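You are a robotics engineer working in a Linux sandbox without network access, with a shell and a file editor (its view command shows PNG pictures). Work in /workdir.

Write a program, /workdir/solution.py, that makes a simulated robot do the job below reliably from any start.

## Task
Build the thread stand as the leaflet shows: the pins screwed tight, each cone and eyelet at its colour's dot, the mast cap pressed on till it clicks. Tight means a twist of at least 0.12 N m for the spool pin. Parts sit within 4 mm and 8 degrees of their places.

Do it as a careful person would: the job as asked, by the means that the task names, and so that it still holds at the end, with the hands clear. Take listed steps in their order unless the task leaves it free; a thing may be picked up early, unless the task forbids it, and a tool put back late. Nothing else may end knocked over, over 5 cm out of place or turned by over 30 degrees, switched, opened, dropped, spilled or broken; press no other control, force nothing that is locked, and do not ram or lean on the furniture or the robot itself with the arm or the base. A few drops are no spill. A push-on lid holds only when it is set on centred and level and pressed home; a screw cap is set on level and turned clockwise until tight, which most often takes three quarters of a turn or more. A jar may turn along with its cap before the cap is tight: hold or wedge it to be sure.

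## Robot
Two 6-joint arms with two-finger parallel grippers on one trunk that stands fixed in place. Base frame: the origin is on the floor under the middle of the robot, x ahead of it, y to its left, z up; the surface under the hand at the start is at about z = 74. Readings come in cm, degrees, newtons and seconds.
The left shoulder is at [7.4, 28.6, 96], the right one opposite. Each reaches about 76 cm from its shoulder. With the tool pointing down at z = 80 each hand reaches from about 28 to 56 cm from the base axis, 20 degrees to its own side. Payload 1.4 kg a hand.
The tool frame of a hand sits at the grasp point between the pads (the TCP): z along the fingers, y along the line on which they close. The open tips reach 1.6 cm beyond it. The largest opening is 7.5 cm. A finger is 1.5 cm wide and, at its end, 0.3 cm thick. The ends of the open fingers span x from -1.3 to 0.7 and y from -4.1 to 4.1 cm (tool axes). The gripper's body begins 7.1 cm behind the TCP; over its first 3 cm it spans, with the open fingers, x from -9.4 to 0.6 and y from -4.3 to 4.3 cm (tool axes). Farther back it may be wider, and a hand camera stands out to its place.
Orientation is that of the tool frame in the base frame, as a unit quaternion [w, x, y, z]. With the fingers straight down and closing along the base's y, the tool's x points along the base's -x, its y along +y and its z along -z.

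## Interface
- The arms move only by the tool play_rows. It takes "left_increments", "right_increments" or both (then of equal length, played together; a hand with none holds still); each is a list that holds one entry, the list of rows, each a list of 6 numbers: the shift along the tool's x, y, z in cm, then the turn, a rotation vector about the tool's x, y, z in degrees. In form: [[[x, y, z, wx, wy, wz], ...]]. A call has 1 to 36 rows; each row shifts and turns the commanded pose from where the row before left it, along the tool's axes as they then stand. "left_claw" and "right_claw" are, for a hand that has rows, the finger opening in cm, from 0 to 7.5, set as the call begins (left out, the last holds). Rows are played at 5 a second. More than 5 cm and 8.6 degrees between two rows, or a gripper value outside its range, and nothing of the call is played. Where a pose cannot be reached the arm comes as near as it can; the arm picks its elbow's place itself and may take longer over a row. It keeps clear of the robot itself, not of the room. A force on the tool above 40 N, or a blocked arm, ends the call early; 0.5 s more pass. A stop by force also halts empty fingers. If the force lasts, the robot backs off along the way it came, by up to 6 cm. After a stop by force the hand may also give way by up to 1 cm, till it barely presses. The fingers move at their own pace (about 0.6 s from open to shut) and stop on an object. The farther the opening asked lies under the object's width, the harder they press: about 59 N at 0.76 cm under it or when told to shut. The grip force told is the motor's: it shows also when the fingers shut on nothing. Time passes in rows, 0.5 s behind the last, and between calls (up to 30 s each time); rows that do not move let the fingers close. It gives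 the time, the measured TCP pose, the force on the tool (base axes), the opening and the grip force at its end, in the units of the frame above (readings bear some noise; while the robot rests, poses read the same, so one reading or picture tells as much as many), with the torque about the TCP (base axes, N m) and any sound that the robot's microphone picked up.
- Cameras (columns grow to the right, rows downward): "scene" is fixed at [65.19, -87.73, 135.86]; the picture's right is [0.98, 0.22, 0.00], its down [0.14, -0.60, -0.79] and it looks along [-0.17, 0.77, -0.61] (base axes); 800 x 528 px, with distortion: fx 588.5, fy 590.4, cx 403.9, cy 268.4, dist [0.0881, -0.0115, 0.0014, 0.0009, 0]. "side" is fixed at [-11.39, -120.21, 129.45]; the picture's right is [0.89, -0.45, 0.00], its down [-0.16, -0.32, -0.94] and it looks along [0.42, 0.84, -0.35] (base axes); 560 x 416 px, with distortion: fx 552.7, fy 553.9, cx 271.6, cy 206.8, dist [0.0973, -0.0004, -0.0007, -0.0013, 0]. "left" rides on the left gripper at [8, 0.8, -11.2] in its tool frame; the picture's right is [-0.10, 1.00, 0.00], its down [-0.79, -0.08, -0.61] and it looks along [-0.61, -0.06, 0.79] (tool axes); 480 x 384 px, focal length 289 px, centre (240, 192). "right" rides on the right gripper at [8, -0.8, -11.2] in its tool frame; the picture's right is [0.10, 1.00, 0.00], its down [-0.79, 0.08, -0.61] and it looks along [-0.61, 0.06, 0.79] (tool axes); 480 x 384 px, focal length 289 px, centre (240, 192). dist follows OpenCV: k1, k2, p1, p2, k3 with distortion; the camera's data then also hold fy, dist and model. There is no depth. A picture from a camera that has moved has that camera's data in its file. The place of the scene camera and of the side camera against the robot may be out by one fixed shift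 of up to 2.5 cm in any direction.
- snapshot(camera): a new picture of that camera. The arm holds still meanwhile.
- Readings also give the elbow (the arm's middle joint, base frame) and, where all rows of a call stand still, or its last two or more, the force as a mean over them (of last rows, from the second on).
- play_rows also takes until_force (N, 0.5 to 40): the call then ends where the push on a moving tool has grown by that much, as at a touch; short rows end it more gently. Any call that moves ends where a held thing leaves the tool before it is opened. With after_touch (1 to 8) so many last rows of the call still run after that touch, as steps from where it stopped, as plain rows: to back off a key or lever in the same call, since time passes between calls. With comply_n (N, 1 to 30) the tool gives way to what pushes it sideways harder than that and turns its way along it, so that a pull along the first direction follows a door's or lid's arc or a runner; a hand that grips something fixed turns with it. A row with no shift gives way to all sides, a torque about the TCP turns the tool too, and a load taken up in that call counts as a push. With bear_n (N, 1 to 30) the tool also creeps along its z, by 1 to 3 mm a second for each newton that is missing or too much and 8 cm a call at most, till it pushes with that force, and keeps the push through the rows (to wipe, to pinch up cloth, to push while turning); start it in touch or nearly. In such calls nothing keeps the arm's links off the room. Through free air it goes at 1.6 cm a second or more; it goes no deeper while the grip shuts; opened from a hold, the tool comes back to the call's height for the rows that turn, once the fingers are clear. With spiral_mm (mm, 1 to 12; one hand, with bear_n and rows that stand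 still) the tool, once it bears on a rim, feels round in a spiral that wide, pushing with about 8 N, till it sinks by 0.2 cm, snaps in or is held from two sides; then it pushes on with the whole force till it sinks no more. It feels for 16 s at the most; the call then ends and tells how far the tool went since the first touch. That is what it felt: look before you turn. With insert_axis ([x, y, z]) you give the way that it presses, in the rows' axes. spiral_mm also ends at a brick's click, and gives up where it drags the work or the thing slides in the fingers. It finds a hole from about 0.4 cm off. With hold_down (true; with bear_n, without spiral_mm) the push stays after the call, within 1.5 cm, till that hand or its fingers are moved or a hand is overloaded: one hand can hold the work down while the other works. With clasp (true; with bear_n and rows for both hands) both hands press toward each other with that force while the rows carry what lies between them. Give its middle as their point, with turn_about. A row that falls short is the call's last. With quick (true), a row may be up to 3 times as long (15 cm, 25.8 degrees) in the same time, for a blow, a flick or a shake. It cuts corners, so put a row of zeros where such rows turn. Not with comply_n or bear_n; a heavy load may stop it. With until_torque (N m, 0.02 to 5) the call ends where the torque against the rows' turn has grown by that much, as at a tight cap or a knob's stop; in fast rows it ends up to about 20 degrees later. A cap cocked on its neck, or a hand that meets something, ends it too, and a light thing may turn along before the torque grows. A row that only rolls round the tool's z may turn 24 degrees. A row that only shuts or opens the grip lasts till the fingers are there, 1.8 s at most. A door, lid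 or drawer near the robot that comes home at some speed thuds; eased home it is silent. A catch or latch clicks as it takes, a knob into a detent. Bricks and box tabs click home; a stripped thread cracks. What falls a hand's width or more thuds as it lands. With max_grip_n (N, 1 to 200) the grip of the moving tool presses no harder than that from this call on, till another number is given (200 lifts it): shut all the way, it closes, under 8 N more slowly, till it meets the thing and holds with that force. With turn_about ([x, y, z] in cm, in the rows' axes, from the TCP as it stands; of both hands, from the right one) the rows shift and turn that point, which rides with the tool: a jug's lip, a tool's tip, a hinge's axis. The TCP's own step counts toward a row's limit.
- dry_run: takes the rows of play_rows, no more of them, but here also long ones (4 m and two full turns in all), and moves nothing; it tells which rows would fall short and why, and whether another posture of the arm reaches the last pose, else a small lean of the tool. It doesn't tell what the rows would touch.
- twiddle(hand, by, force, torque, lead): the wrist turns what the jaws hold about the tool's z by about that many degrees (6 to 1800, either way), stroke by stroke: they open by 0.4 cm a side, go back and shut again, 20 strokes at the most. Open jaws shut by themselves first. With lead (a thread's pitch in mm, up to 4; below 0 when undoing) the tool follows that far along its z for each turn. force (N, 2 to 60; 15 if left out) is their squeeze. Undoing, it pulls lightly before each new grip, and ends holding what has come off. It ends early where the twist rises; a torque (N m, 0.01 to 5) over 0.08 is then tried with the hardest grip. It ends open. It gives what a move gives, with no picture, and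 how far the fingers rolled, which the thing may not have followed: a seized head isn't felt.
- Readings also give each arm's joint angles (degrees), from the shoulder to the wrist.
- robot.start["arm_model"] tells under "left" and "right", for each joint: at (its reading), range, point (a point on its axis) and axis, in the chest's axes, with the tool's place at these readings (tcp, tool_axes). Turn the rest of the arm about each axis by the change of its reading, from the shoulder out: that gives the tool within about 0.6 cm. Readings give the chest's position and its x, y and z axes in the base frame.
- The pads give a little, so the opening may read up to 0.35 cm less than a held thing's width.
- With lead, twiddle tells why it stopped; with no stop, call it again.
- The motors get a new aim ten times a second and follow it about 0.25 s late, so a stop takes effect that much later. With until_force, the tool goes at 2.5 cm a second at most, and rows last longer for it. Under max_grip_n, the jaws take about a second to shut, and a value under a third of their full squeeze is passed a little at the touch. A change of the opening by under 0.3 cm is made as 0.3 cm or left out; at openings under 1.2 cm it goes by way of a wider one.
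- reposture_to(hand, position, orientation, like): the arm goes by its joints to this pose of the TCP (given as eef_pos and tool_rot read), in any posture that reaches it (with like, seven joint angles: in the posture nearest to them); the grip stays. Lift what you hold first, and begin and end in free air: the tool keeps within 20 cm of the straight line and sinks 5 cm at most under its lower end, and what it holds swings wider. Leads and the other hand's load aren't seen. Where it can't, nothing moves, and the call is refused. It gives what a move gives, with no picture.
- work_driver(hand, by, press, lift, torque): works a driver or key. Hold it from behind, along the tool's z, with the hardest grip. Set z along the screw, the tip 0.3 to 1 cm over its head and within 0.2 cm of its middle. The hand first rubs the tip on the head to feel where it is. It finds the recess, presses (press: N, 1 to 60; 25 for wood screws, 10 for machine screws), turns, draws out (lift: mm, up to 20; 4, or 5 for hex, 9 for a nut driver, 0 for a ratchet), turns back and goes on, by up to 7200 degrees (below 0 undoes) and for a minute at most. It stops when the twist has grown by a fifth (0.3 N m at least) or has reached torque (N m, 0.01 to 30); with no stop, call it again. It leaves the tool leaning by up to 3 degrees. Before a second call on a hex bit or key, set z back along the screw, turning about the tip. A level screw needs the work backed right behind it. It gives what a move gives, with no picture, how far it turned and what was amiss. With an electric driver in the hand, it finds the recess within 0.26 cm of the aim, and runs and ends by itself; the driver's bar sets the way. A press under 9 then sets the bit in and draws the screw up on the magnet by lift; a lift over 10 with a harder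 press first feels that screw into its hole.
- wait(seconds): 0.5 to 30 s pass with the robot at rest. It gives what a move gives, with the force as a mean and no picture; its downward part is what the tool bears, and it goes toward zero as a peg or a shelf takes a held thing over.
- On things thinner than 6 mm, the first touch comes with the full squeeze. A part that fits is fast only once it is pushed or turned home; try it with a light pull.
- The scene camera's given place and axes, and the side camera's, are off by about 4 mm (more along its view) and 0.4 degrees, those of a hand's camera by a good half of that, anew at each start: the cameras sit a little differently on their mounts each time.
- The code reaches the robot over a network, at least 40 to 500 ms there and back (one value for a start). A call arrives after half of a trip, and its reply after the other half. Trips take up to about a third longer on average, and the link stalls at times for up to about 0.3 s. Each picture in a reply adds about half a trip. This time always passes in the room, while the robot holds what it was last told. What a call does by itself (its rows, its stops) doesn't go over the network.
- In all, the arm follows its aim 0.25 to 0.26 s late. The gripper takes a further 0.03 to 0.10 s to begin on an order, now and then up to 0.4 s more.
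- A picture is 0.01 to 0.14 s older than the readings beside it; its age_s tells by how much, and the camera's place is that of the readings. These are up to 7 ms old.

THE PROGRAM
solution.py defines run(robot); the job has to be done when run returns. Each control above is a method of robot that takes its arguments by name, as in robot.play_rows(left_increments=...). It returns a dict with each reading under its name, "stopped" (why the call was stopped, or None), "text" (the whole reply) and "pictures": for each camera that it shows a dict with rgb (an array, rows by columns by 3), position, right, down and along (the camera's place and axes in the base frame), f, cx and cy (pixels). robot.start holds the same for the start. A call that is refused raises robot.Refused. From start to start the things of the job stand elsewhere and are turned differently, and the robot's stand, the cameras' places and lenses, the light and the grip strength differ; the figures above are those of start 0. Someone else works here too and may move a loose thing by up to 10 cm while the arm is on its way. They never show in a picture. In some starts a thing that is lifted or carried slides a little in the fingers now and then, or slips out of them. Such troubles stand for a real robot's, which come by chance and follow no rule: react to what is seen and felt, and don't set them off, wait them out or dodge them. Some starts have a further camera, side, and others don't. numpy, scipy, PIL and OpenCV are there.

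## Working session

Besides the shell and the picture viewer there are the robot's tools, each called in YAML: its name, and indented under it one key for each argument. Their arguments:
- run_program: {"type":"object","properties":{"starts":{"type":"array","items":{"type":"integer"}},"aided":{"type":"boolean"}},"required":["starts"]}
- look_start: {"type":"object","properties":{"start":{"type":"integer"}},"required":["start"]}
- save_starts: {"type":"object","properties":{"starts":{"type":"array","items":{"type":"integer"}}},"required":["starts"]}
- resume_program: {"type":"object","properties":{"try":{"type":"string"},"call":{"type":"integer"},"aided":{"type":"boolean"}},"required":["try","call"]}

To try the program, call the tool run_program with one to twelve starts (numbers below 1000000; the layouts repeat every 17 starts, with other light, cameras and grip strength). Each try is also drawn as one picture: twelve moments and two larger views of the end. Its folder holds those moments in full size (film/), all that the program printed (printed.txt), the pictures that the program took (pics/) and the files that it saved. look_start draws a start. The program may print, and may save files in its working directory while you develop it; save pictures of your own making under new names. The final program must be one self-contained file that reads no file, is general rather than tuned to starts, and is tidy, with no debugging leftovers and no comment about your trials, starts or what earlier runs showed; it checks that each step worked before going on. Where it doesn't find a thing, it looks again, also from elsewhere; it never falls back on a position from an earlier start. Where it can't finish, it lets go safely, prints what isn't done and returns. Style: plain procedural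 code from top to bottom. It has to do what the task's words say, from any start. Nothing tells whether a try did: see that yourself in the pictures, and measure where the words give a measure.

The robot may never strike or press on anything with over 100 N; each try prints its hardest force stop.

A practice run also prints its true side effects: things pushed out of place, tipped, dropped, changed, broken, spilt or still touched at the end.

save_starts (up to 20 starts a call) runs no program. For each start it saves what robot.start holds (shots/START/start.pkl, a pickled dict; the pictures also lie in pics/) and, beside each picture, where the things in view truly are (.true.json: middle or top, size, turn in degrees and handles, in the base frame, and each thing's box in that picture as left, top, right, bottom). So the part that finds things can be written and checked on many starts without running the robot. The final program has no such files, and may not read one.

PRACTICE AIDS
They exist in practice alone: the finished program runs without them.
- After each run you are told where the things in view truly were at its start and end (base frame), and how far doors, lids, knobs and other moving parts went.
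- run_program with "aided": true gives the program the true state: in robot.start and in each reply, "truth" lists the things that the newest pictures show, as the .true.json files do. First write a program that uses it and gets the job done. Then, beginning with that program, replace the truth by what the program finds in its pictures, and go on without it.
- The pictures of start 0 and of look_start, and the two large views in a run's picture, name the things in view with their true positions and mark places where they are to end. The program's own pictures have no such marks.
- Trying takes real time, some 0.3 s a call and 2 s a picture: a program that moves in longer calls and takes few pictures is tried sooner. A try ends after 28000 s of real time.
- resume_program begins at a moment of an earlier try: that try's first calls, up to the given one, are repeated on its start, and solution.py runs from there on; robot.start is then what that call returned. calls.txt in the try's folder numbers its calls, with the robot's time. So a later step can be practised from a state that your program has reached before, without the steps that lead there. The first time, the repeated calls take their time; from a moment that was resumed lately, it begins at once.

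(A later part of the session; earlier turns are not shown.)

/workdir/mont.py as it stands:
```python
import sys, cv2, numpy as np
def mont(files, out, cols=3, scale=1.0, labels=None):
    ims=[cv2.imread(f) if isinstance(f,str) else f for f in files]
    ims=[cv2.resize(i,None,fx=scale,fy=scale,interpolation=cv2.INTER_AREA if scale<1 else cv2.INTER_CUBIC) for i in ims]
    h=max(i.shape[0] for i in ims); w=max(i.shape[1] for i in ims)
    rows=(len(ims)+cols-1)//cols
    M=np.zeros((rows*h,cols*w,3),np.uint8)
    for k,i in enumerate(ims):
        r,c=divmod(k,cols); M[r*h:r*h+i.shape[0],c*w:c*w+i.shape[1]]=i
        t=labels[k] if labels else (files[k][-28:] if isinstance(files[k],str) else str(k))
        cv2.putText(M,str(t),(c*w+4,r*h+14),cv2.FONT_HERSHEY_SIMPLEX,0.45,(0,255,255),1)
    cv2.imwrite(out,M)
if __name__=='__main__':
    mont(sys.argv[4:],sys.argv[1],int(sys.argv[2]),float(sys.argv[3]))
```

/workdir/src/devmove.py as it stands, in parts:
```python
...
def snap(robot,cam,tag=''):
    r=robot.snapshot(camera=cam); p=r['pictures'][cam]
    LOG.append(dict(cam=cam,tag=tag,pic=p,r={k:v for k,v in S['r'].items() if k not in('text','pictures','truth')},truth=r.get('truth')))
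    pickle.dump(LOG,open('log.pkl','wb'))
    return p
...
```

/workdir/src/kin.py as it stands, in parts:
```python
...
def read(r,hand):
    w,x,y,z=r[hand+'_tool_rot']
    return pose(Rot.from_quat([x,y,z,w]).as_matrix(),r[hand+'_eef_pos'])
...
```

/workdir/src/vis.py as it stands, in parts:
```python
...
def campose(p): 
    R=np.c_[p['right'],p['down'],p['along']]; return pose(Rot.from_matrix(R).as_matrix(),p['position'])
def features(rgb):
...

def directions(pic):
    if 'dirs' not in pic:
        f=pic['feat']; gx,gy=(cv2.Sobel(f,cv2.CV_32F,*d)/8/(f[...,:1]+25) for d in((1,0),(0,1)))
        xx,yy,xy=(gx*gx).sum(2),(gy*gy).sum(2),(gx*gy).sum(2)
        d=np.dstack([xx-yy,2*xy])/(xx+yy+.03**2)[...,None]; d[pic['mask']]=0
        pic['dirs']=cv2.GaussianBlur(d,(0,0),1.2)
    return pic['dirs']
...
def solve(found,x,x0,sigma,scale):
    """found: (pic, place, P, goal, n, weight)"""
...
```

```bash
cd /workdir; cat > src/a_kin.py <<'E'
import cv2
import numpy as np
from scipy.optimize import least_squares
from scipy.spatial.transform import Rotation

# Lengths are in cm, angles in degrees, poses are 4 x 4 matrices in the base frame.
X, Y, Z = np.eye(3)
SIDE = {'left': 1, 'right': -1}
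TABLE = 74.0
CLEAR = 91.5                    # height of the TCP at which it passes over all loose parts
state = {}                      # the robot, its last reply, its calibration and the parts' places


# ---------------------------------------------------------------- poses

def rot(axis, degrees):
    return cv2.Rodrigues(np.radians(degrees) * np.asarray(axis, float))[0]


def pose(p=(0, 0, 0), R=None):
    T = np.eye(4)
    T[:3, 3] = p
    if R is not None:
        T[:3, :3] = R
    return T


def inv(T):
    return pose(-T[:3, :3].T @ T[:3, 3], T[:3, :3].T)


def apply(T, points):
    return np.asarray(points, float) @ T[:3, :3].T + T[:3, 3]


def twist(x):
    return pose(x[:3], rot(x[3:6], 1))


def untwist(T):
    return np.r_[T[:3, 3], Rotation.from_matrix(T[:3, :3]).as_rotvec(degrees=True)]


def shifted(T, shift):
    return pose(shift) @ T


def upright(x, y, yaw=0.0, z=TABLE):
    return pose((x, y, z), rot(Z, yaw))


def heading(v):
    return np.degrees(np.arctan2(v[1], v[0]))


def wrap(degrees):
    return (degrees + 180) % 360 - 180


def norm(v):
    return np.linalg.norm(v, axis=-1)


def tool(p, toward, tilt=0.0):
    """Fingers down, leaning by tilt toward the heading that the hand camera faces."""
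    return pose(p, rot(Z, toward) @ rot(Y, 180 - tilt))


# ---------------------------------------------------------------- the arms

WRIST_TO_TCP = np.array([4.4, 0, 16.64])
# The readings' errors: six joint offsets, shift and lean of the arm's foot, sag and play of
# the wrist, and the camera's shift and turn on its mount.
ERROR_MEAN = np.r_[0, .5, 0, 0, 0, 0, 0, 0, -.1, 0, -1.3, .2, .15, .18, np.zeros(6)]
ERROR_SPREAD = np.r_[.6, .5, .5, 3, 2, 2, .25, .25, .2, .3, .5, .2, .15, .05, [.17] * 3, [.2] * 3]


def shoulder(hand):
    return np.array([6, 30 * SIDE[hand], 96.0])


def arm_points(hand, q):
    """The tool's pose, and the places of elbow, wrist pitch joint and wrist."""
    R = rot(Z, q[0])
    elbow = shoulder(hand) + 2 * R[:, 0] + 26.4 * (R @ rot(Y, q[1]))[:, 2]
    bend = elbow + R @ rot(Y, q[1] + q[2]) @ [-6, 0, 24.5]
    R = R @ rot(Y, q[1] + q[2] + q[3])
    wrist = bend + 7.39 * R[:, 2]
    R = R @ rot(X, q[4]) @ rot(Z, q[5])
    return pose(wrist + R @ WRIST_TO_TCP, R), elbow, bend, wrist


def forward(hand, q):
    return arm_points(hand, q)[0]


def inverse(hand, T):
    """Joint angles for a pose, NaN where the arm is too short."""
    w = T[:3, 3] - T[:3, :3] @ WRIST_TO_TCP - shoulder(hand)
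    R = rot(Z, -heading(w)) @ T[:3, :3]
    pitch = np.arctan2(-R[0, 2], -R[2, 2]) + np.pi
    r, h = np.hypot(w[0], w[1]) - 2 - 7.39 * np.sin(pitch), w[2] - 7.39 * np.cos(pitch)
    upper, fore = 26.4, np.hypot(6, 24.5)
    c = (r * r + h * h - upper ** 2 - fore ** 2) / (2 * upper * fore)
    if abs(c) > 1:
        return np.full(6, np.nan)
    q1 = np.arctan2(r, h) - np.arctan2(fore * np.sqrt(1 - c * c), upper + fore * c)
    q2 = np.arccos(c) + np.arctan2(6, 24.5)
    return np.degrees([np.arctan2(w[1], w[0]), q1, q2, pitch - q1 - q2,
                       -np.arcsin(np.clip(R[1, 2], -1, 1)), np.arctan2(R[1, 0], R[1, 1])])


def margin(q):
    """Degrees left to the nearest joint stop."""
    room = np.minimum(q - [-120, -60, 20, -88, -88, -118], [120, 118, 172, 88, 88, 118] - q)
    return -99.0 if np.isnan(room).any() else room.min()


def joint_errors(q, e):
    pitch, lean = np.radians([q[1] + q[2] + q[3], q[4]])
    on_pitch = np.sin(pitch) * (1.0 + 0.52 * np.cos(lean))
    on_lean = np.sin(lean) * np.cos(pitch) * 0.52
    return e[:6] + [0, 0, 0, e[11] * on_pitch + e[12] * np.tanh(on_pitch / .1),
                    e[13] * np.tanh(on_lean / .1), 0]


def arm_foot(hand, e):
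    """The foot's error. The readings are right about the TCP in the middle of the arm's range."""
    q = np.array([0, 25, 95, 60, 0, 0.0])
    lean = pose(shoulder(hand)) @ twist(np.r_[0, 0, 0, e[9:11], 0]) @ pose(-shoulder(hand))
    return shifted(lean, e[6:9] + (forward(hand, q) - lean @ forward(hand, q + e[:6]))[:3, 3])


def true_tool(hand, q, e=None):
    e = state['error'][hand] if e is None else e
    return arm_foot(hand, e) @ forward(hand, q + joint_errors(q, e))


def true_camera(hand, q, e=None):
    e = state['error'][hand] if e is None else e
    return true_tool(hand, q, e) @ state['mount'][hand] @ twist(e[14:])


def joints_for(hand, T):
    """The joint readings at which the tool truly stands at T."""
    q = inverse(hand, inv(state['foot'][hand]) @ T)
    e = state['error'][hand]
    return q - joint_errors(q - e[:6], e)


def set_error(hand, e):
    state['error'][hand] = e
    state['foot'][hand] = arm_foot(hand, e)


def read_pose(hand):
    w, x, y, z = state['reply'][hand + '_tool_rot']
    return pose(state['reply'][hand + '_eef_pos'], Rotation.from_quat([x, y, z, w]).as_matrix())


def joints(hand):
    return inverse(hand, read_pose(hand))


def here(hand):
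    return true_tool(hand, joints(hand))


def width(hand):
    return state['reply'][hand + '_width']


def bearing(hand, p):
    return heading(p[:2] - shoulder(hand)[:2])

E
cat > src/b_move.py <<'E'

# ---------------------------------------------------------------- moving

def command(name, **arguments):
    state['reply'] = getattr(state['robot'], name)(**arguments)
    return state['reply']


def rows_through(hand, path):
    poses = [read_pose(hand)] + [forward(hand, q) for q in path]
    return [untwist(inv(A) @ B).tolist() for A, B in zip(poses, poses[1:])]


def play(hand, rows, claw=None, **options):
    if claw is not None:
        options[hand + '_claw'] = float(np.clip(claw, 0, 7.5))
    for i in range(0, len(rows), 36):
        reply = command('play_rows', **{hand + '_increments': [rows[i:i + 36]]}, **options)
        if reply['stopped']:
            break
    return reply


def line(hand, A, B, step=3.0):
    d = untwist(inv(A) @ B)
    n = int(max(1, np.ceil(norm(d[:3]) / step), np.ceil(norm(d[3:]) / 6)))
    return [joints_for(hand, A @ twist(d * k / n)) for k in range(1, n + 1)]


def swing(hand, qa, qb, step=4.0):
    """A path that is straight in the joints."""
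    for n in range(1, 200):
        path = [qa + (qb - qa) * k / n for k in range(n + 1)]
        poses = [forward(hand, q) for q in path]
        rows = np.array([untwist(inv(A) @ B) for A, B in zip(poses, poses[1:])])
        if norm(rows[:, :3]).max() < step and norm(rows[:, 3:]).max() < 8:
            break
    return path[1:]


def straight(hand, T, step=3.0, **options):
    return play(hand, rows_through(hand, line(hand, here(hand), T, step)), **options)


def go(hand, T, **options):
    return play(hand, rows_through(hand, swing(hand, joints(hand), joints_for(hand, T))), **options)


def settle(hand, T, within=0.05):
    for _ in range(3):
        off = untwist(inv(here(hand)) @ T)
        if norm(off[:3]) < within and norm(off[3:]) < 0.5:
            break
        straight(hand, T)


def grip(hand, opening, **options):
    play(hand, [[0] * 6] * 2, claw=opening, **options)
    return width(hand)

E
cat > src/c_vis.py <<'E'

# ---------------------------------------------------------------- shapes

def prism(lo, hi, edges='outline'):
    """A convex solid between two rings. edges: which of its edges to look for in pictures."""
    lo, hi = np.array(lo, float), np.array(hi, float)
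    n = np.cross(np.roll(lo, -1, 0) - lo, hi - lo)
    n /= norm(n)[:, None]
    planes = np.r_[np.c_[n, -(n * lo).sum(1)], [[0, 0, -1, lo[0, 2]], [0, 0, 1, -hi[0, 2]]]]
    return dict(lo=lo, hi=hi, planes=planes, edges=edges, flat=hi[0, 2] - lo[0, 2] < .01)


def solid(z0, z1, r0, r1=None, a=0.0, b=0.0, at=(0.0, 0.0), edges='outline'):
    """A cylinder or cone, drawn out by a along x and b along y; a flat mark if z0 == z1."""
    t = (np.arange(40) + .5) * np.pi / 20
    u = np.c_[np.cos(t), np.sin(t)]
    core = at + np.sign(u) * [a, b]
    return prism(np.c_[core + r0 * u, np.full(40, z0)],
                 np.c_[core + (r1 or r0) * u, np.full(40, max(z1, z0 + 1e-3))], edges)


def rectangle(x0, x1, y0, y1, z):
    y0, y1 = sorted((y0, y1))
    return [[x1, y0, z], [x1, y1, z], [x0, y1, z], [x0, y0, z]]


def gripper(opening):
    shape = [prism(rectangle(-9.4, .7, -4.4, 4.4, -10), rectangle(-9.4, .7, -4.4, 4.4, -6.1), None)]
    for s in (1, -1):
        rings = [rectangle(back, .63, s * (opening / 2 + inner), s * (opening / 2 + outer), z)
                 for back, inner, outer, z in ((-9.4, .1, 2.4, -6.1), (-6.3, .1, 2.3, -4.9),
                                               (-3.1, -.03, .76, -1.5), (-.46, -.03, .23, 1.4))]
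        shape += [prism(*rings[:2], None), prism(*rings[1:3], None), prism(*rings[2:], 'top')]
    return shape


COLOURS = ('yellow', 'green', 'red', 'blue')
STUDS = np.array([[x, -.8, 1.6] for x in (-12, -4, 4, 12)])
SOCKET = np.array([0, 4.4, 4.4])
BASE = ([solid(.39, 1.6, 2, a=14.4, b=4.13),
         solid(1.6, 4.4, 1.16, a=.48, at=SOCKET[:2], edges='top'),
         solid(4.41, 4.41, .78, a=.48, at=SOCKET[:2])]
        + [solid(1.61, 1.61, .8, at=(x, -5)) for x in STUDS[:, 0]]
        + [solid(1.6, 2.42, .27, at=p[:2]) for p in STUDS])


def hidden(points, eye, planes, slack=0.03):
    """Which of the points a convex solid hides from the eye."""
    d0 = points @ planes[:, :3].T + planes[:, 3] + slack
    d1 = planes[:, :3] @ eye + planes[:, 3] + slack
    with np.errstate(all='ignore'):
        t = d0 / (d0 - d1)
    enter = np.where(d0 > 0, np.where(d1 > 0, 9, t), 0).max(1)
    leave = np.where((d0 <= 0) & (d1 > 0), t, 1).min(1)
    return enter < leave


def contour(shape, eye, gap):
    """Points along the outlines that the eye sees, their tangents and their solids' numbers."""
    starts, ends, owners = [], [], []
    for k, s in enumerate(shape):
        facing = s['planes'][:, :3] @ eye + s['planes'][:, 3] > 0
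        side, lo, hi = facing[:-2], s['lo'], s['hi']
        if s['flat']:
            edges = [(hi, np.roll(hi, -1, 0), np.full(len(hi), facing[-1]))]
        else:
            edges = [(lo, hi, side != np.roll(side, 1)),
                     (hi, np.roll(hi, -1, 0), side != facing[-1]),
                     (lo, np.roll(lo, -1, 0), side != facing[-2])]
            edges = {'outline': edges, 'top': edges[:2], 'foot': edges[::2], 'sides': edges[:1],
                     None: []}[s['edges']]
        for a, b, used in edges:
            starts.append(a[used])
            ends.append(b[used])
            owners.append(np.full(used.sum(), k))
    starts, ends, owners = map(np.concatenate, (starts, ends, owners))
    length = norm(ends - starts)
    reached = np.cumsum(length)
    at = np.arange(gap / 2, length.sum(), gap)
    i = np.searchsorted(reached, at)
    tangents = (ends - starts)[i] / length[i, None]
    points = ends[i] - tangents * (reached[i] - at)[:, None]
    seen = np.ones(len(points), bool)
    for s in shape:
        if not s['flat']:
            seen[seen] = ~hidden(points[seen], eye, s['planes'])
    return points[seen], tangents[seen], owners[i][seen]


# ---------------------------------------------------------------- pictures

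def camera_pose(picture):
    R = np.c_[picture['right'], picture['down'], picture['along']]
    return pose(picture['position'], Rotation.from_matrix(R).as_matrix())


def pixel(view, points):
    """Pixels of points given in the camera's frame."""
    return points[..., :2] / np.maximum(points[..., 2:], .5) * view['f'] + view['centre']


def silhouette(view, shape, C, grow=0):
    """The pixels that a shape covers. C is its pose in the camera's frame."""
    mask = np.zeros(view['rgb'].shape[:2], np.uint8)
    for s in shape:
        points = apply(C, np.r_[s['lo'], s['hi']])
        if points[:, 2].max() > 1:
            hull = cv2.convexHull(np.round(pixel(view, points) * 8).astype(np.int32))
            cv2.fillConvexPoly(mask, hull, 1, shift=3)
    return cv2.dilate(mask, np.ones((2 * grow + 1,) * 2)) > 0


def tool_in_camera(hand):
    return inv(state['mount'][hand] @ twist(state['error'][hand][14:]))


def make_view(hand, picture, opening):
    smooth = cv2.GaussianBlur(picture['rgb'].astype(np.float32), (0, 0), .7)
    grey = smooth.mean(2, keepdims=True)
    view = dict(hand=hand, rgb=picture['rgb'], f=picture['f'], opening=opening,
                centre=np.array([picture['cx'], picture['cy']]) - .5,
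                channels=np.concatenate([grey, 1.3 * (smooth - grey)], 2),
                q=inverse(hand, camera_pose(picture) @ inv(state['mount'][hand])))
    view['eye'] = true_camera(hand, view['q'])
    view['mask'] = silhouette(view, gripper(opening), tool_in_camera(hand), 3)
    view['mask'][300:] = True
    return view


def look(hand):
    picture = state['robot'].snapshot(camera=hand)['pictures'][hand]
    return make_view(hand, picture, width(hand))


def marks(view, shape, C, gap=3.0):
    """Outline points of a shape that are in sight: points, pixels, normals, solids' numbers."""
    eye = inv(C)[:3, 3]
    points, tangents, owners = contour(shape, eye, gap * max(.8 * norm(eye), 8) / view['f'])
    uv = pixel(view, apply(C, points))
    along = pixel(view, apply(C, points + .01 * tangents)) - uv
    normals = along[:, ::-1] * [1, -1] / (norm(along)[:, None] + 1e-9)
    h, w = view['mask'].shape
    ok = (apply(C, points)[:, 2] > 2) & (uv > 3).all(1) & (uv < [w - 4, h - 4]).all(1)
    ok[ok] = ~view['mask'][uv[ok, 1].astype(int), uv[ok, 0].astype(int)]
    return points[ok], uv[ok], normals[ok], owners[ok]


def find_edges(view, uv, normals, reach):
    """How far along its normal the best edge lies from each pixel, and its contrast."""
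    s = np.arange(-reach - 1, reach + 1.01, .5)
    profile = 0
    for aside in (-1, 0, 1):
        at = (uv + aside * normals[:, ::-1] * [1, -1])[:, None] + s[:, None] * normals[:, None]
        profile = profile + cv2.remap(view['channels'], at.astype(np.float32), None,
                                      cv2.INTER_LINEAR, borderMode=cv2.BORDER_REPLICATE) / 3
    step = norm(profile[:, 2:] - profile[:, :-2]) / (profile[..., 0].mean(1)[:, None] + 25)
    before, middle, after, s = step[:, :-2], step[:, 1:-1], step[:, 2:], s[2:-2]
    score = np.sqrt(middle) * (middle >= np.maximum(before, after)) * np.exp(-.5 * (s / reach) ** 2)
    best = np.arange(len(uv)), score.argmax(1)
    a, b, c = before[best], middle[best], after[best]
    return s[best[1]] + np.clip(.25 * (a - c) / (a - 2 * b + c - 1e-9), -.25, .25), b * (score[best] > 0)


def edge_directions(view):
    """Each pixel's edge direction as a vector of the doubled angle, shorter where it is faint."""
    if 'directions' not in view:
        f = view['channels']
        gx, gy = (cv2.Sobel(f, cv2.CV_32F, *d) / 8 / (f[..., :1] + 25) for d in ((1, 0), (0, 1)))
        xx, yy, xy = (gx * gx).sum(2), (gy * gy).sum(2), (gx * gy).sum(2)
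        d = np.dstack([xx - yy, 2 * xy]) / (xx + yy + .03 ** 2)[..., None]
        d[view['mask']] = 0
        view['directions'] = cv2.GaussianBlur(d, (0, 0), 1.2)
    return view['directions']


def best_shift(view, uv, normals, reach):
    """The shift in the picture that lays an outline best on the edges."""
    d = np.pad(edge_directions(view), ((reach, reach), (reach, reach), (0, 0)))
    score = np.zeros((2 * reach + 1,) * 2, np.float32)
    for (u, v), (a, b) in zip(np.round(uv).astype(int), normals):
        score += d[v:v + 2 * reach + 1, u:u + 2 * reach + 1] @ np.float32([a * a - b * b, 2 * a * b])
    row, column = np.unravel_index(score.argmax(), score.shape)
    return np.array([column - reach, row - reach])


def adjust(matches, x, spread, scale):
    """Robust least squares on (view, place, points, goal pixels, normals, weights)."""
    def misses(y):
        return np.concatenate([((pixel(view, apply(place(y), points)) - goal) * normals).sum(1)
                               for view, place, points, goal, normals, _ in matches])
    weights = np.concatenate([m[5] for m in matches])
    for _ in range(3):
        r = misses(x)
        J = np.array([(misses(x + h) - r) / 1e-3 for h in np.eye(len(x)) * 1e-3]).T
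        w = .1 * weights / (1 + (r / scale) ** 2) ** 2 / scale ** 2
        information = J.T @ (J * w[:, None]) + np.diag(spread ** -2.0)
        x = x - np.linalg.solve(information, J.T @ (w * r) + x / spread ** 2)
    return x, information, misses(x), weights


def fit(sights, spread, search=0, reaches=(6, 4, 2.5, 1.5)):
    """Finds the numbers x that lay shapes on the edges in pictures.

    sights holds (view, shape, place), where place(x) is the shape's pose in the camera's frame.
    Returns x, the share of the outlines that lies on edges, and the information about x.
    """
    spread = np.array(spread, float)
    x = np.zeros(len(spread))
    for reach in ([None] if search else []) + list(reaches):
        matches = []
        for view, shape, place in sights:
            points, uv, normals, _ = marks(view, shape, place(x))
            if len(points) < 8:
                continue
            if reach is None:
                goal = uv + best_shift(view, uv, normals, search)
                matches += [(view, place, points, goal, np.tile(e, (len(uv), 1)), np.full(len(uv), 1e4))
                            for e in np.eye(2)]
            else:
                off, contrast = find_edges(view, uv, normals, reach)
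                matches.append((view, place, points, uv + off[:, None] * normals, normals,
                                np.clip((contrast - .015) / .08, 0, 1)))
        if not matches:
            return x, 0.0, np.diag(spread ** -2.0)
        x, information, r, weights = adjust(matches, x, spread, .6 * reach if reach else 100)
    return x, np.mean((abs(r) < .7) * np.minimum(3 * weights, 1)), information

E
cat > src/d_cal.py <<'E'

# ---------------------------------------------------------------- calibration

def aim(hand, target, distance, toward, tilt, off_axis=22):
    """A pose from which the hand camera sees the target in the clear part of its picture."""
    R = tool((0, 0, 0), toward, tilt)[:3, :3]
    sight = state['mount'][hand][:3, 3] + distance * rot(Y, -off_axis)[:, 2]
    return pose(target - R @ sight, R)


def measure_fingers(hand):
    """Measures where the open fingers lie in the camera's frame."""
    view = look(hand)
    view['mask'][:] = False
    view['mask'][200:] = True
    C = tool_in_camera(hand)
    x, match, information = fit([(view, gripper(view['opening']), lambda x: twist(x) @ C)],
                                [1] * 6, search=8, reaches=(4, 3, 2, 1.5))
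    return twist(x) @ C, match, information


def measure_base(view, base, spread):
    """The base's pose in the camera's frame, with the match and the information."""
    best = None
    for turn, depth in ((0, 0), (3, 0), (-3, 0), (0, 1.2), (0, -1.2), (6, 0), (-6, 0)):
        C = twist([0, 0, depth, 0, 0, turn]) @ inv(true_camera(view['hand'], view['q'])) @ base
        x, match, information = fit([(view, BASE, lambda x: twist(x) @ C)],
                                    np.repeat([.4 * spread, spread], 3), search=int(12 * spread),
                                    reaches=(10, 10, 7, 7, 5, 3, 2, 1.5)[4 * (spread < 1.5):])
        if best is None or match > best[1]:
            best = twist(x) @ C, match, information
        if match > .85 or spread < 1.5:
            break
    return best


def bundle(fingers, sightings, base):
    """Both arms' errors and the base's place that best explain all the measurements."""
    def weigh(measured, expected):
        C, _, information = measured
        spread = np.linalg.inv(information) + np.diag([.03] * 3 + [.06] * 3) ** 2
        return np.linalg.solve(np.linalg.cholesky(spread), untwist(C @ inv(expected)))

    def errors(x):
        lift = x[43] * np.eye(20)[8]
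        return {hand: ERROR_MEAN + ERROR_SPREAD * x[20 * i:20 * i + 20] + lift
                for i, hand in enumerate(SIDE)}

    def misses(x):
        e, place = errors(x), base @ upright(*x[40:43], 0)
        r = [weigh(m, inv(state['mount'][hand] @ twist(e[hand][14:]))) for hand, m in fingers]
        r += [weigh(m, inv(true_camera(v['hand'], v['q'], e[v['hand']])) @ place) for v, m in sightings]
        return np.concatenate(r + [x[:40], x[40:] / [3, 3, 10, .5]])

    start = np.concatenate([(state['error'][hand] - ERROR_MEAN) / ERROR_SPREAD for hand in SIDE])
    result = least_squares(misses, np.r_[start, 0, 0, 0, 0], loss='soft_l1', f_scale=2.5, ftol=1e-4)
    for hand, e in errors(result.x).items():
        set_error(hand, e)
    return base @ upright(*result.x[40:43], 0)


def calibration_poses(hand, base, count=7):
    """Postures that differ widely and show the whole base."""
    target = apply(base, [0, 0, 1.6])
    ends = apply(base, [[x, y, 1.6] for x in (-14, 14) for y in (-5, 5)])
    options = []
    for toward in range(-120, 121, 15):
        for tilt in range(-25, 51, 15):
            for distance in (27, 35, 43):
                T = aim(hand, target, distance, toward, tilt)
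                q = joints_for(hand, T)
                lowest = apply(T, [[0, 0, 2], [-9.4, 0, -4.7], [10, 0, -11]])[:, 2].min()
                seen = apply(inv(T @ state['mount'][hand]), ends)
                seen = seen[:, :2] / seen[:, 2:]
                if (margin(q) > 6 and lowest > CLEAR - 2 and 22 < T[0, 3] < 58 and T[2, 3] < 106
                        and T[1, 3] * SIDE[hand] > -18 and abs(seen[:, 0]).max() < .85
                        and seen[:, 1].min() > -.7):
                    options.append(q)
    options = np.array(options)
    weight = np.array([1, 1, 1, 1.5, 1.5, .7])
    chosen = [options[norm(options[:, 4:]).argmin()]]
    while len(chosen) < count:
        chosen.append(options[np.min([norm((options - q) * weight) for q in chosen], 0).argmax()])
    return chosen[:1] + sorted(chosen[1:], key=lambda q: q[5])


def park(hand):
    go(hand, tool((27, 40 * SIDE[hand], 99), 10 * SIDE[hand], 8))


def calibrate(base):
    fingers, views = [], []
    for hand in SIDE:
        park(hand)
    for hand in SIDE:
        fingers.append((hand, measure_fingers(hand)))
        grip(hand, 0)
    base = bundle(fingers, [], base)
    for hand in SIDE:
        for k, q in enumerate(calibration_poses(hand, base)):
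            play(hand, rows_through(hand, swing(hand, joints(hand), q)))
            view = look(hand)
            views.append((view, measure_base(view, base, 4 if k < 3 else 2)))
            base = bundle(fingers, [s for s in views if s[1][1] > .7], base)
        park(hand)
    views = [(view, max(m, measure_base(view, base, 1), key=lambda m: m[1])) for view, m in views]
    print('match', np.round([m[1] for _, m in fingers + views], 2))
    return bundle(fingers, [s for s in views if s[1][1] > .7], base)


def begin(robot):
    state.update(robot=robot, reply=robot.start, mount={}, error={}, foot={})
    for hand in SIDE:
        state['mount'][hand] = inv(read_pose(hand)) @ camera_pose(robot.start['pictures'][hand])
        set_error(hand, ERROR_MEAN)

E
cat > src/x_dev.py <<'E'
import pickle, time, os
np.set_printoptions(precision=2,suppress=True,linewidth=170)
LOG=[]; TAG=['']
_command=command
def command(name,**kw):
    r=_command(name,**kw)
    if 'truth' in r: state['truth']=r['truth']
    for k in r:
        if 'out of reach' in k or 'short' in k: print('  !!',k,r[k])
    if r['stopped'] or r.get('sound'): print('  stopped:',r['stopped'],'sound',r.get('sound'))
    return r
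def look(hand,tag=None):
    r=state['robot'].snapshot(camera=hand); p=r['pictures'][hand]
    if 'truth' in r: state['truth']=r['truth']
    e=dict(cam=hand,tag=tag or TAG[0],pic=p,r={k:v for k,v in state['reply'].items() if k not in('text','pictures','truth')},truth=r.get('truth'),
           error={h:state['error'][h].copy() for h in SIDE},mount=state['mount'],base=state.get('base'))
    with open('log.pkl','ab') as f: pickle.dump(e,f)
    LOG.append(1)
    if hand in SIDE: return make_view(hand,p,width(hand))
def things(name,truth=None): return [t for t in (truth or state['truth']) if t['name']==name]
def brief(hand,r=None):
    r=r or state['reply']
    return f"true={here(hand)[:3,3]} "+' '.join(f"{k.replace(hand+'_','')}={v}" for k,v in r.items() if k not in('text','pictures','truth') and v is not None and not k.startswith(('chest','right' if hand=='left' else 'left')) and 'elbow' not in k and 'joint' not in k and 'tool_rot' not in k and 'eef' not in k)
def all_truth():
    robot=state['robot']; return robot.start['truth']
def save_state(name): pickle.dump({k:v for k,v in state.items() if k not in('robot','reply')},open(f'{name}.pkl','wb'))
def load_state(robot,path):
    state.update(pickle.load(open(path,'rb'))); state.update(robot=robot,reply=robot.start)
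E
cat > src/t4.py <<'E'
def run(robot):
    begin(robot); state['truth']=state['truth0']=robot.start['truth']
    t=things('thread stand base')[0]; t0=time.process_time()
    base=state['base']=calibrate(upright(*t['centre'][:2],t['yaw']))
    print(t['centre'],t['yaw'],base[:2,3],heading(base[:,0]),time.process_time()-t0)
    for h in SIDE: print(h,state['error'][h])
    save_state('cal')
E
cat > dev.py <<'E'
import sys,pickle,glob
for f in sorted(glob.glob('/workdir/src/[a-w]_*.py')): exec(compile(open(f).read(),f,'exec'))
np.set_printoptions(precision=2,suppress=True,linewidth=160)
from mont import mont
from scipy.spatial import cKDTree
def load(run):
    L=[]
    with open(glob.glob(f'/workdir/runs/{run}*/log.pkl')[0],'rb') as f:
        while True:
            try: e=pickle.load(f)
            except EOFError: break
            L+= e if isinstance(e,list) else [e]
    return L
def setup(e):
    state.update(reply=e['r'],mount=e['mount'],error={},foot={})
    for h in SIDE: set_error(h,e['error'][h])
def view_of(e,keep=False):
    if not keep: setup(e)
    return make_view(e['cam'],e['pic'],e['r'][e['cam']+'_width'])
def draw(view,items,s=3,crop=None,gamma=0.7,gap=4.):
    im=(255*(view['rgb'][:,:,::-1]/255.)**gamma).astype(np.uint8); im=cv2.resize(im,None,fx=s,fy=s,interpolation=cv2.INTER_CUBIC)
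    for k,(shape,C) in enumerate(items):
        P,uv,n,K=marks(view,shape,C,gap=gap)
        for u in uv: cv2.circle(im,tuple(np.round((u+.5)*s*16-8).astype(int)),int(5+3*s),[(255,0,255),(0,255,0),(255,255,0)][k%3],-1,cv2.LINE_AA,4)
    if crop: im=im[int(crop[1]*s):int(crop[3]*s),int(crop[0]*s):int(crop[2]*s)]
    return im
def around(view,C,p=(0,0,0),w=60,h=None):
    u=pixel(view,apply(C,p)); h=h or w; u=np.clip(u,[w,h],[480-w,384-h]); return (u[0]-w,u[1]-h,u[0]+w,u[1]+h)
def shapefit(fn,g0,views,reaches=(4,3,2,1.5),gs=0.3,ps=(1,1,1,3,3,3)):
    """views: list of (view,C). returns params and refined C's"""
    g0=np.array(g0,float); ng=len(g0); x=np.r_[g0,np.zeros(6*len(views))]
    F=(lambda g,p:fn(g,p)) if fn.__code__.co_argcount==2 else (lambda g,p:fn(g))
    for reach in reaches:
        E=[]
        for j,(pic,C) in enumerate(views):
            P,uv,n,K=marks(pic,F(x[:ng],pic),C@twist(x[ng+6*j:][:6]),gap=2.)
            d,st=find_edges(pic,uv,n,reach); ok=st>0.03; E.append(((uv+d[:,None]*n)[ok],n[ok],np.minimum(st[ok]/.12,1),K[ok]))
        def one(g,d,j):
            pic,C=views[j]; p=dict(pic); p['mask']=np.zeros_like(pic['mask'])
            P,uv,n,K=marks(p,F(g,p),C@twist(d),gap=.7); e,ne,w,Ke=E[j]
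            i=cKDTree(np.c_[uv,K*100]).query(np.c_[e,Ke*100])[1]; m=n[i]*np.sign((n[i]*ne).sum(1))[:,None]
            return ((e-uv[i])*m).sum(1)
        for it in range(3):
            H=np.diag(1/np.r_[np.ones(ng)*gs,np.tile(ps,len(views))]**2); b=-H@(x-np.r_[g0,np.zeros(6*len(views))]); rs=[]
            for j in range(len(views)):
                idx=np.r_[np.arange(ng),ng+6*j+np.arange(6)]; y=x[idx]; r=one(y[:ng],y[ng:],j); J=[]
                for k in range(len(y)):
                    h=.02 if k<ng+3 else .1; y2=y.copy(); y2[k]+=h; J.append(np.clip((one(y2[:ng],y2[ng:],j)-r)/h,-60,60))
                J=np.array(J).T; w=E[j][2]/(1+(r/(reach/4))**2)
                H[np.ix_(idx,idx)]+=J.T@(J*w[:,None]); b[idx]-=J.T@(w*r); rs.append(np.median(abs(r)))
            x=x+np.linalg.solve(H,b)
    print('g',x[:ng],'med res',np.array(rs))
    return x[:ng],[C@twist(x[ng+6*j:][:6]) for j,(p,C) in enumerate(views)]
E
mkdir -p old; mv c[1-6].py src/kin.py src/vis.py src/devmove.py src/t[123].py old/
cat > mk.sh <<'E'
#!/bin/bash
cat /workdir/src/[a-w]_*.py /workdir/src/x_dev.py "$@" > /workdir/solution.py; python3 -m py_compile /workdir/solution.py
E
cat > showlog.py <<'E'
from dev import *
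def show(run,idx=None,cols=3,scale=1.3,out='/workdir/v/a.png',crop=None):
    L=load(run); idx=range(len(L)) if idx is None else [i for i in idx if i<len(L)]
    ims=[(255*(L[i]['pic']['rgb'][:,:,::-1]/255.)**.8).astype(np.uint8) for i in idx]
    if crop: ims=[i[crop[1]:crop[3],crop[0]:crop[2]] if i.shape[1]==480 else cv2.resize(i,(crop[2]-crop[0],crop[3]-crop[1])) for i in ims]
    mont(ims,out,cols,scale,[f"{i} {L[i]['tag']}" for i in idx])
if __name__=='__main__':
    a=sys.argv
    show(a[1],eval(a[2]) if len(a)>2 else None,int(a[3]) if len(a)>3 else 3,float(a[4]) if len(a)>4 else 1.3,crop=eval(a[5]) if len(a)>5 else None)
E
python3 - <<'E'
from dev import *
d=pickle.load(open('shots/0/start.pkl','rb'))
class R: start=d
begin(R)
for h in SIDE:
    print(joints(h),abs(forward(h,joints(h))-read_pose(h)).max())
    T=tool((50,10,80),-30,40); print(abs(true_tool(h,joints_for(h,T))-T).max())
    print(np.array(calibration_poses(h,upright(58,-11,71))))
E
./mk.sh src/t4.py
```

```text
[-45.78  20.44  84.67  74.74  -0.16 -45.55] 1.4210854715202004e-14
0.0004257794353748068
[[-33.9   14.45 100.06  31.22   7.03   8.72]
 [-60.9   44.11  52.7   64.49 -29.18 -56.22]
 [-54.92  25.08  84.23  42.6  -20.82 -34.96]
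 [-45.4   15.58  98.3   32.27  -8.09 -13.24]
 [-23.54  21.84  89.67  39.41  20.55  30.92]
 [-16.51  37.77  64.59  57.97  29.8   53.05]
 [-16.51  37.77  64.59  57.97  29.8   53.05]]
[-46.67  23.48  80.45  75.82   0.4  -46.55] 1.4210854715202004e-14
nan
[[ 23.46  16.32  81.42  62.91   2.43   8.13]
 [-11.33  41.87  56.79  79.48 -34.84 -85.54]
 [ -1.87   3.16 111.96  39.84 -24.88 -41.19]
 [ 26.71  -8.35 123.93  30.36   6.28   9.96]
 [ 30.49  39.33  60.41  66.38  13.63  43.87]
 [ 47.92  16.19  95.34  51.09  29.96  58.35]
 [ 51.    36.88  64.35  72.74  33.68  79.18]]
```

```bash
cd /workdir; python3 - <<'E'
s=open('src/d_cal.py').read()
s=s.replace("for x in (-14, 14) for y in (-5, 5)])","for x in (-9, 9) for y in (-5, 5)])").replace("range(-120, 121, 15)","range(-120, 121, 10)").replace("range(-25, 51, 15)","range(-30, 51, 10)").replace("in (27, 35, 43)","in (26, 32, 38, 44)")
s=s.replace("""    target = apply(base, [0, 0, 1.6])""","""    target = apply(base, [0, 0, 1.6])""").replace("T = aim(hand, target, distance, toward, tilt)","T = aim(hand, target, distance, toward, tilt, 22 if tilt < 15 else 18)")
s=s.replace("and seen[:, 1].min() > -.7)","and seen[:, 1].min() > -.72)").replace("lowest > CLEAR - 2 and 22 <","lowest > CLEAR - 3 and 20 <")
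open('src/d_cal.py','w').write(s)
E
python3 - <<'E'
from dev import *
d=pickle.load(open('shots/0/start.pkl','rb'))
class R: start=d
begin(R)
for b in (upright(58,-11,71),upright(65.5,-3,-81),upright(45.5,-16,-106)):
  for h in SIDE:
    Q=np.array(calibration_poses(h,b)); print(h,[tuple(np.round([q[0],q[1],q[1:4].sum(),q[4],q[5]]).astype(int).tolist()) for q in Q])
E
./mk.sh src/t4.py
```

```text
left [(-38, 48, 150, 2, 1), (-72, 58, 170, -48, -78), (-66, 20, 147, -39, -45), (-53, 42, 157, -19, -40), (-37, -1, 130, 3, 1), (-9, 22, 150, 42, 49), (-12, 43, 163, 37, 62)]
right [(21, 28, 160, 0, 1), (-22, 36, 183, -50, -93), (-1, 12, 153, -30, -43), (3, -24, 134, -20, -18), (59, 5, 157, 45, 59), (54, 37, 175, 39, 82), (1, 56, 174, -30, 103)]
left [(-29, 55, 150, 1, 0), (-60, 40, 158, -45, -61), (-35, 26, 141, -9, -12), (-29, 3, 130, 1, 0), (-8, 13, 139, 31, 30), (-14, 51, 159, 21, 41), (2, 40, 160, 47, 63)]
right [(26, 46, 151, 3, 6), (-9, 44, 168, -49, -74), (10, 28, 148, -25, -33), (18, -2, 131, -9, -7), (51, 14, 143, 36, 39), (42, 51, 161, 22, 48), (58, 45, 166, 48, 72)]
left [(-50, 33, 150, 1, 0), (-80, 48, 171, -38, -77), (-76, -1, 140, -32, -34), (-35, -11, 133, 20, 16), (-44, 49, 162, 10, 24), (-24, 15, 155, 33, 48), (-12, 46, 179, 50, 88)]
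right [(20, 5, 171, 0, 0), (-2, 36, 188, -29, -104), (-40, -31, 169, -48, -75), (5, 1, 158, -21, -41), (36, -32, 143, 16, 21), (79, 8, 190, 48, 104), (-5, 17, 172, -29, 107)]
```

run_program:
  starts: [15,0]
  aided: true

```text
start 15: the program ran to its end; ended at 59 s after 36 calls; force stops 0; side effects: none; picture: runs/006_start15/film.png
truly, at the start (base frame, cm): thread stand base middle [47.2, 0.0, 76.2], turned -91.0 degrees; cone holder middle [61.5, -10.2, 76.2], turned -152.0 degrees; thread cone middle [57.4, -45.2, 79.5], turned 27.0 degrees; cone holder middle [28.7, 16.1, 76.2], turned 18.0 degrees; thread cone middle [45.6, -37.9, 79.5], turned -11.0 degrees; cone holder middle [42.3, 48.1, 76.2], turned 10.0 degrees; thread cone middle [72.4, -28.5, 79.5], turned 56.0 degrees; cone holder middle [54.6, 32.9, 76.2], turned 2.0 degrees; thread cone middle [41.5, -23.0, 79.5], turned 24.0 degrees; mast tube middle [33.2, -34.0, 81.0], turned -119.0 degrees; mast extension middle [30.2, -39.6, 81.1], turned -119.0 degrees; thread guide middle [31.7, -1.7, 74.7], turned -63.0 degrees; spool pin middle [49.5, 21.3, 74.7], turned 157.0 degrees; spool pin middle [38.9, 22.5, 74.7], turned -146.0 degrees; spool pin middle [29.5, 22.9, 78.0], turned -109.0 degrees; spool pin middle [37.4, 31.0, 74.7], turned 50.0 degrees
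truly, at the end (base frame, cm): thread stand base middle [47.2, 0.0, 76.2], turned -91.0 degrees; cone holder middle [61.5, -10.2, 76.2], turned -152.0 degrees; thread cone middle [57.4, -45.2, 79.5], turned 27.0 degrees; cone holder middle [28.7, 16.1, 76.2], turned 18.0 degrees; thread cone middle [45.6, -37.9, 79.5], turned -11.0 degrees; cone holder middle [42.3, 48.1, 76.2], turned 10.0 degrees; thread cone middle [72.4, -28.5, 79.5], turned 56.0 degrees; cone holder middle [54.6, 32.9, 76.2], turned 2.0 degrees; thread cone middle [41.5, -23.0, 79.5], turned 24.0 degrees; mast tube middle [33.2, -34.0, 81.0], turned -119.0 degrees; mast extension middle [30.2, -39.6, 81.1], turned -119.0 degrees; thread guide middle [31.7, -1.7, 74.7], turned -63.0 degrees; spool pin middle [49.5, 21.3, 74.7], turned 157.0 degrees; spool pin middle [38.9, 22.5, 74.7], turned -146.0 degrees; spool pin middle [29.5, 22.9, 78.0], turned -109.0 degrees; spool pin middle [37.4, 31.0, 74.7], turned 50.0 degrees
match [0.98 0.98 0.94 0.9  0.96 0.96 0.96 0.92 0.93 0.92 0.87 0.9  0.93 0.88 0.95 0.91]
[47.2, 0.0, 76.2] -91.0 [47.28  0.02] -91.28404291508193 8.561690905999999
left [-0.24  0.88  0.16  0.6  -1.25 -2.02 -0.03  0.09 -0.1  -0.21 -1.1   0.11  0.09  0.15 -0.13  0.03  0.1  -0.06  0.17  0.05]
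right [ 0.08  1.11 -0.03 -0.05  0.4   0.07  0.03 -0.09 -0.01 -0.09 -1.05  0.19  0.06  0.15  0.01  0.15  0.11 -0.13  0.16  0.06]

start 0: the program ran to its end; ended at 51 s after 36 calls; force stops 0; side effects: none; picture: runs/006_start0/film.png
truly, at the start (base frame, cm): thread stand base middle [58.2, -10.9, 76.2], turned 71.0 degrees; cone holder middle [37.8, 31.8, 76.2], turned -94.0 degrees; thread cone middle [60.1, -53.2, 79.5], turned 54.0 degrees; cone holder middle [32.2, 10.8, 76.2], turned -100.0 degrees; thread cone middle [46.3, -50.6, 79.5], turned 136.0 degrees; cone holder middle [48.8, 24.2, 76.2], turned 138.0 degrees; thread cone middle [61.6, -34.1, 79.5], turned -16.0 degrees; cone holder middle [35.9, 0.9, 76.2], turned -5.0 degrees; thread cone middle [57.5, -42.8, 79.5], turned -113.0 degrees; mast tube middle [35.7, -39.7, 81.0], turned -91.0 degrees; mast extension middle [35.6, -46.1, 81.1], turned -91.0 degrees; thread guide middle [35.0, -18.6, 74.7], turned -98.0 degrees; spool pin middle [42.5, -7.6, 74.7], turned 118.0 degrees; spool pin middle [41.0, 14.3, 74.7], turned 31.0 degrees; spool pin middle [52.2, 12.7, 74.7], turned 92.0 degrees; spool pin middle [35.7, 22.8, 74.7], turned -118.0 degrees
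truly, at the end (base frame, cm): thread stand base middle [58.2, -10.9, 76.2], turned 71.0 degrees; cone holder middle [37.8, 31.8, 76.2], turned -94.0 degrees; thread cone middle [60.1, -53.2, 79.5], turned 54.0 degrees; cone holder middle [32.2, 10.8, 76.2], turned -100.0 degrees; thread cone middle [46.3, -50.6, 79.5], turned 136.0 degrees; cone holder middle [48.8, 24.2, 76.2], turned 138.0 degrees; thread cone middle [61.6, -34.1, 79.5], turned -16.0 degrees; cone holder middle [35.9, 0.9, 76.2], turned -5.0 degrees; thread cone middle [57.5, -42.8, 79.5], turned -113.0 degrees; mast tube middle [35.7, -39.7, 81.0], turned -91.0 degrees; mast extension middle [35.6, -46.1, 81.1], turned -91.0 degrees; thread guide middle [35.0, -18.6, 74.7], turned -98.0 degrees; spool pin middle [42.5, -7.6, 74.7], turned 118.0 degrees; spool pin middle [41.0, 14.3, 74.7], turned 31.0 degrees; spool pin middle [52.2, 12.7, 74.7], turned 92.0 degrees; spool pin middle [35.7, 22.8, 74.7], turned -118.0 degrees
match [1.   0.94 0.86 0.86 0.89 0.9  0.88 0.88 0.9  0.96 0.89 0.84 0.89 0.88 0.89 0.9 ]
[58.2, -10.9, 76.2] 71.0 [ 58.25 -10.92] 71.43610037472422 8.969372437
left [-0.26  1.15 -0.54 -1.96 -1.48 -0.68  0.03  0.12 -0.11  0.07 -0.78  0.2   0.14  0.16 -0.27 -0.01  0.01 -0.15  0.04  0.09]
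right [ 0.47  0.81  0.21 -0.16  2.03  0.36 -0.03 -0.12  0.03  0.06 -0.84  0.06  0.13  0.17 -0.11  0.08  0.3   0.11  0.1   0.06]
```

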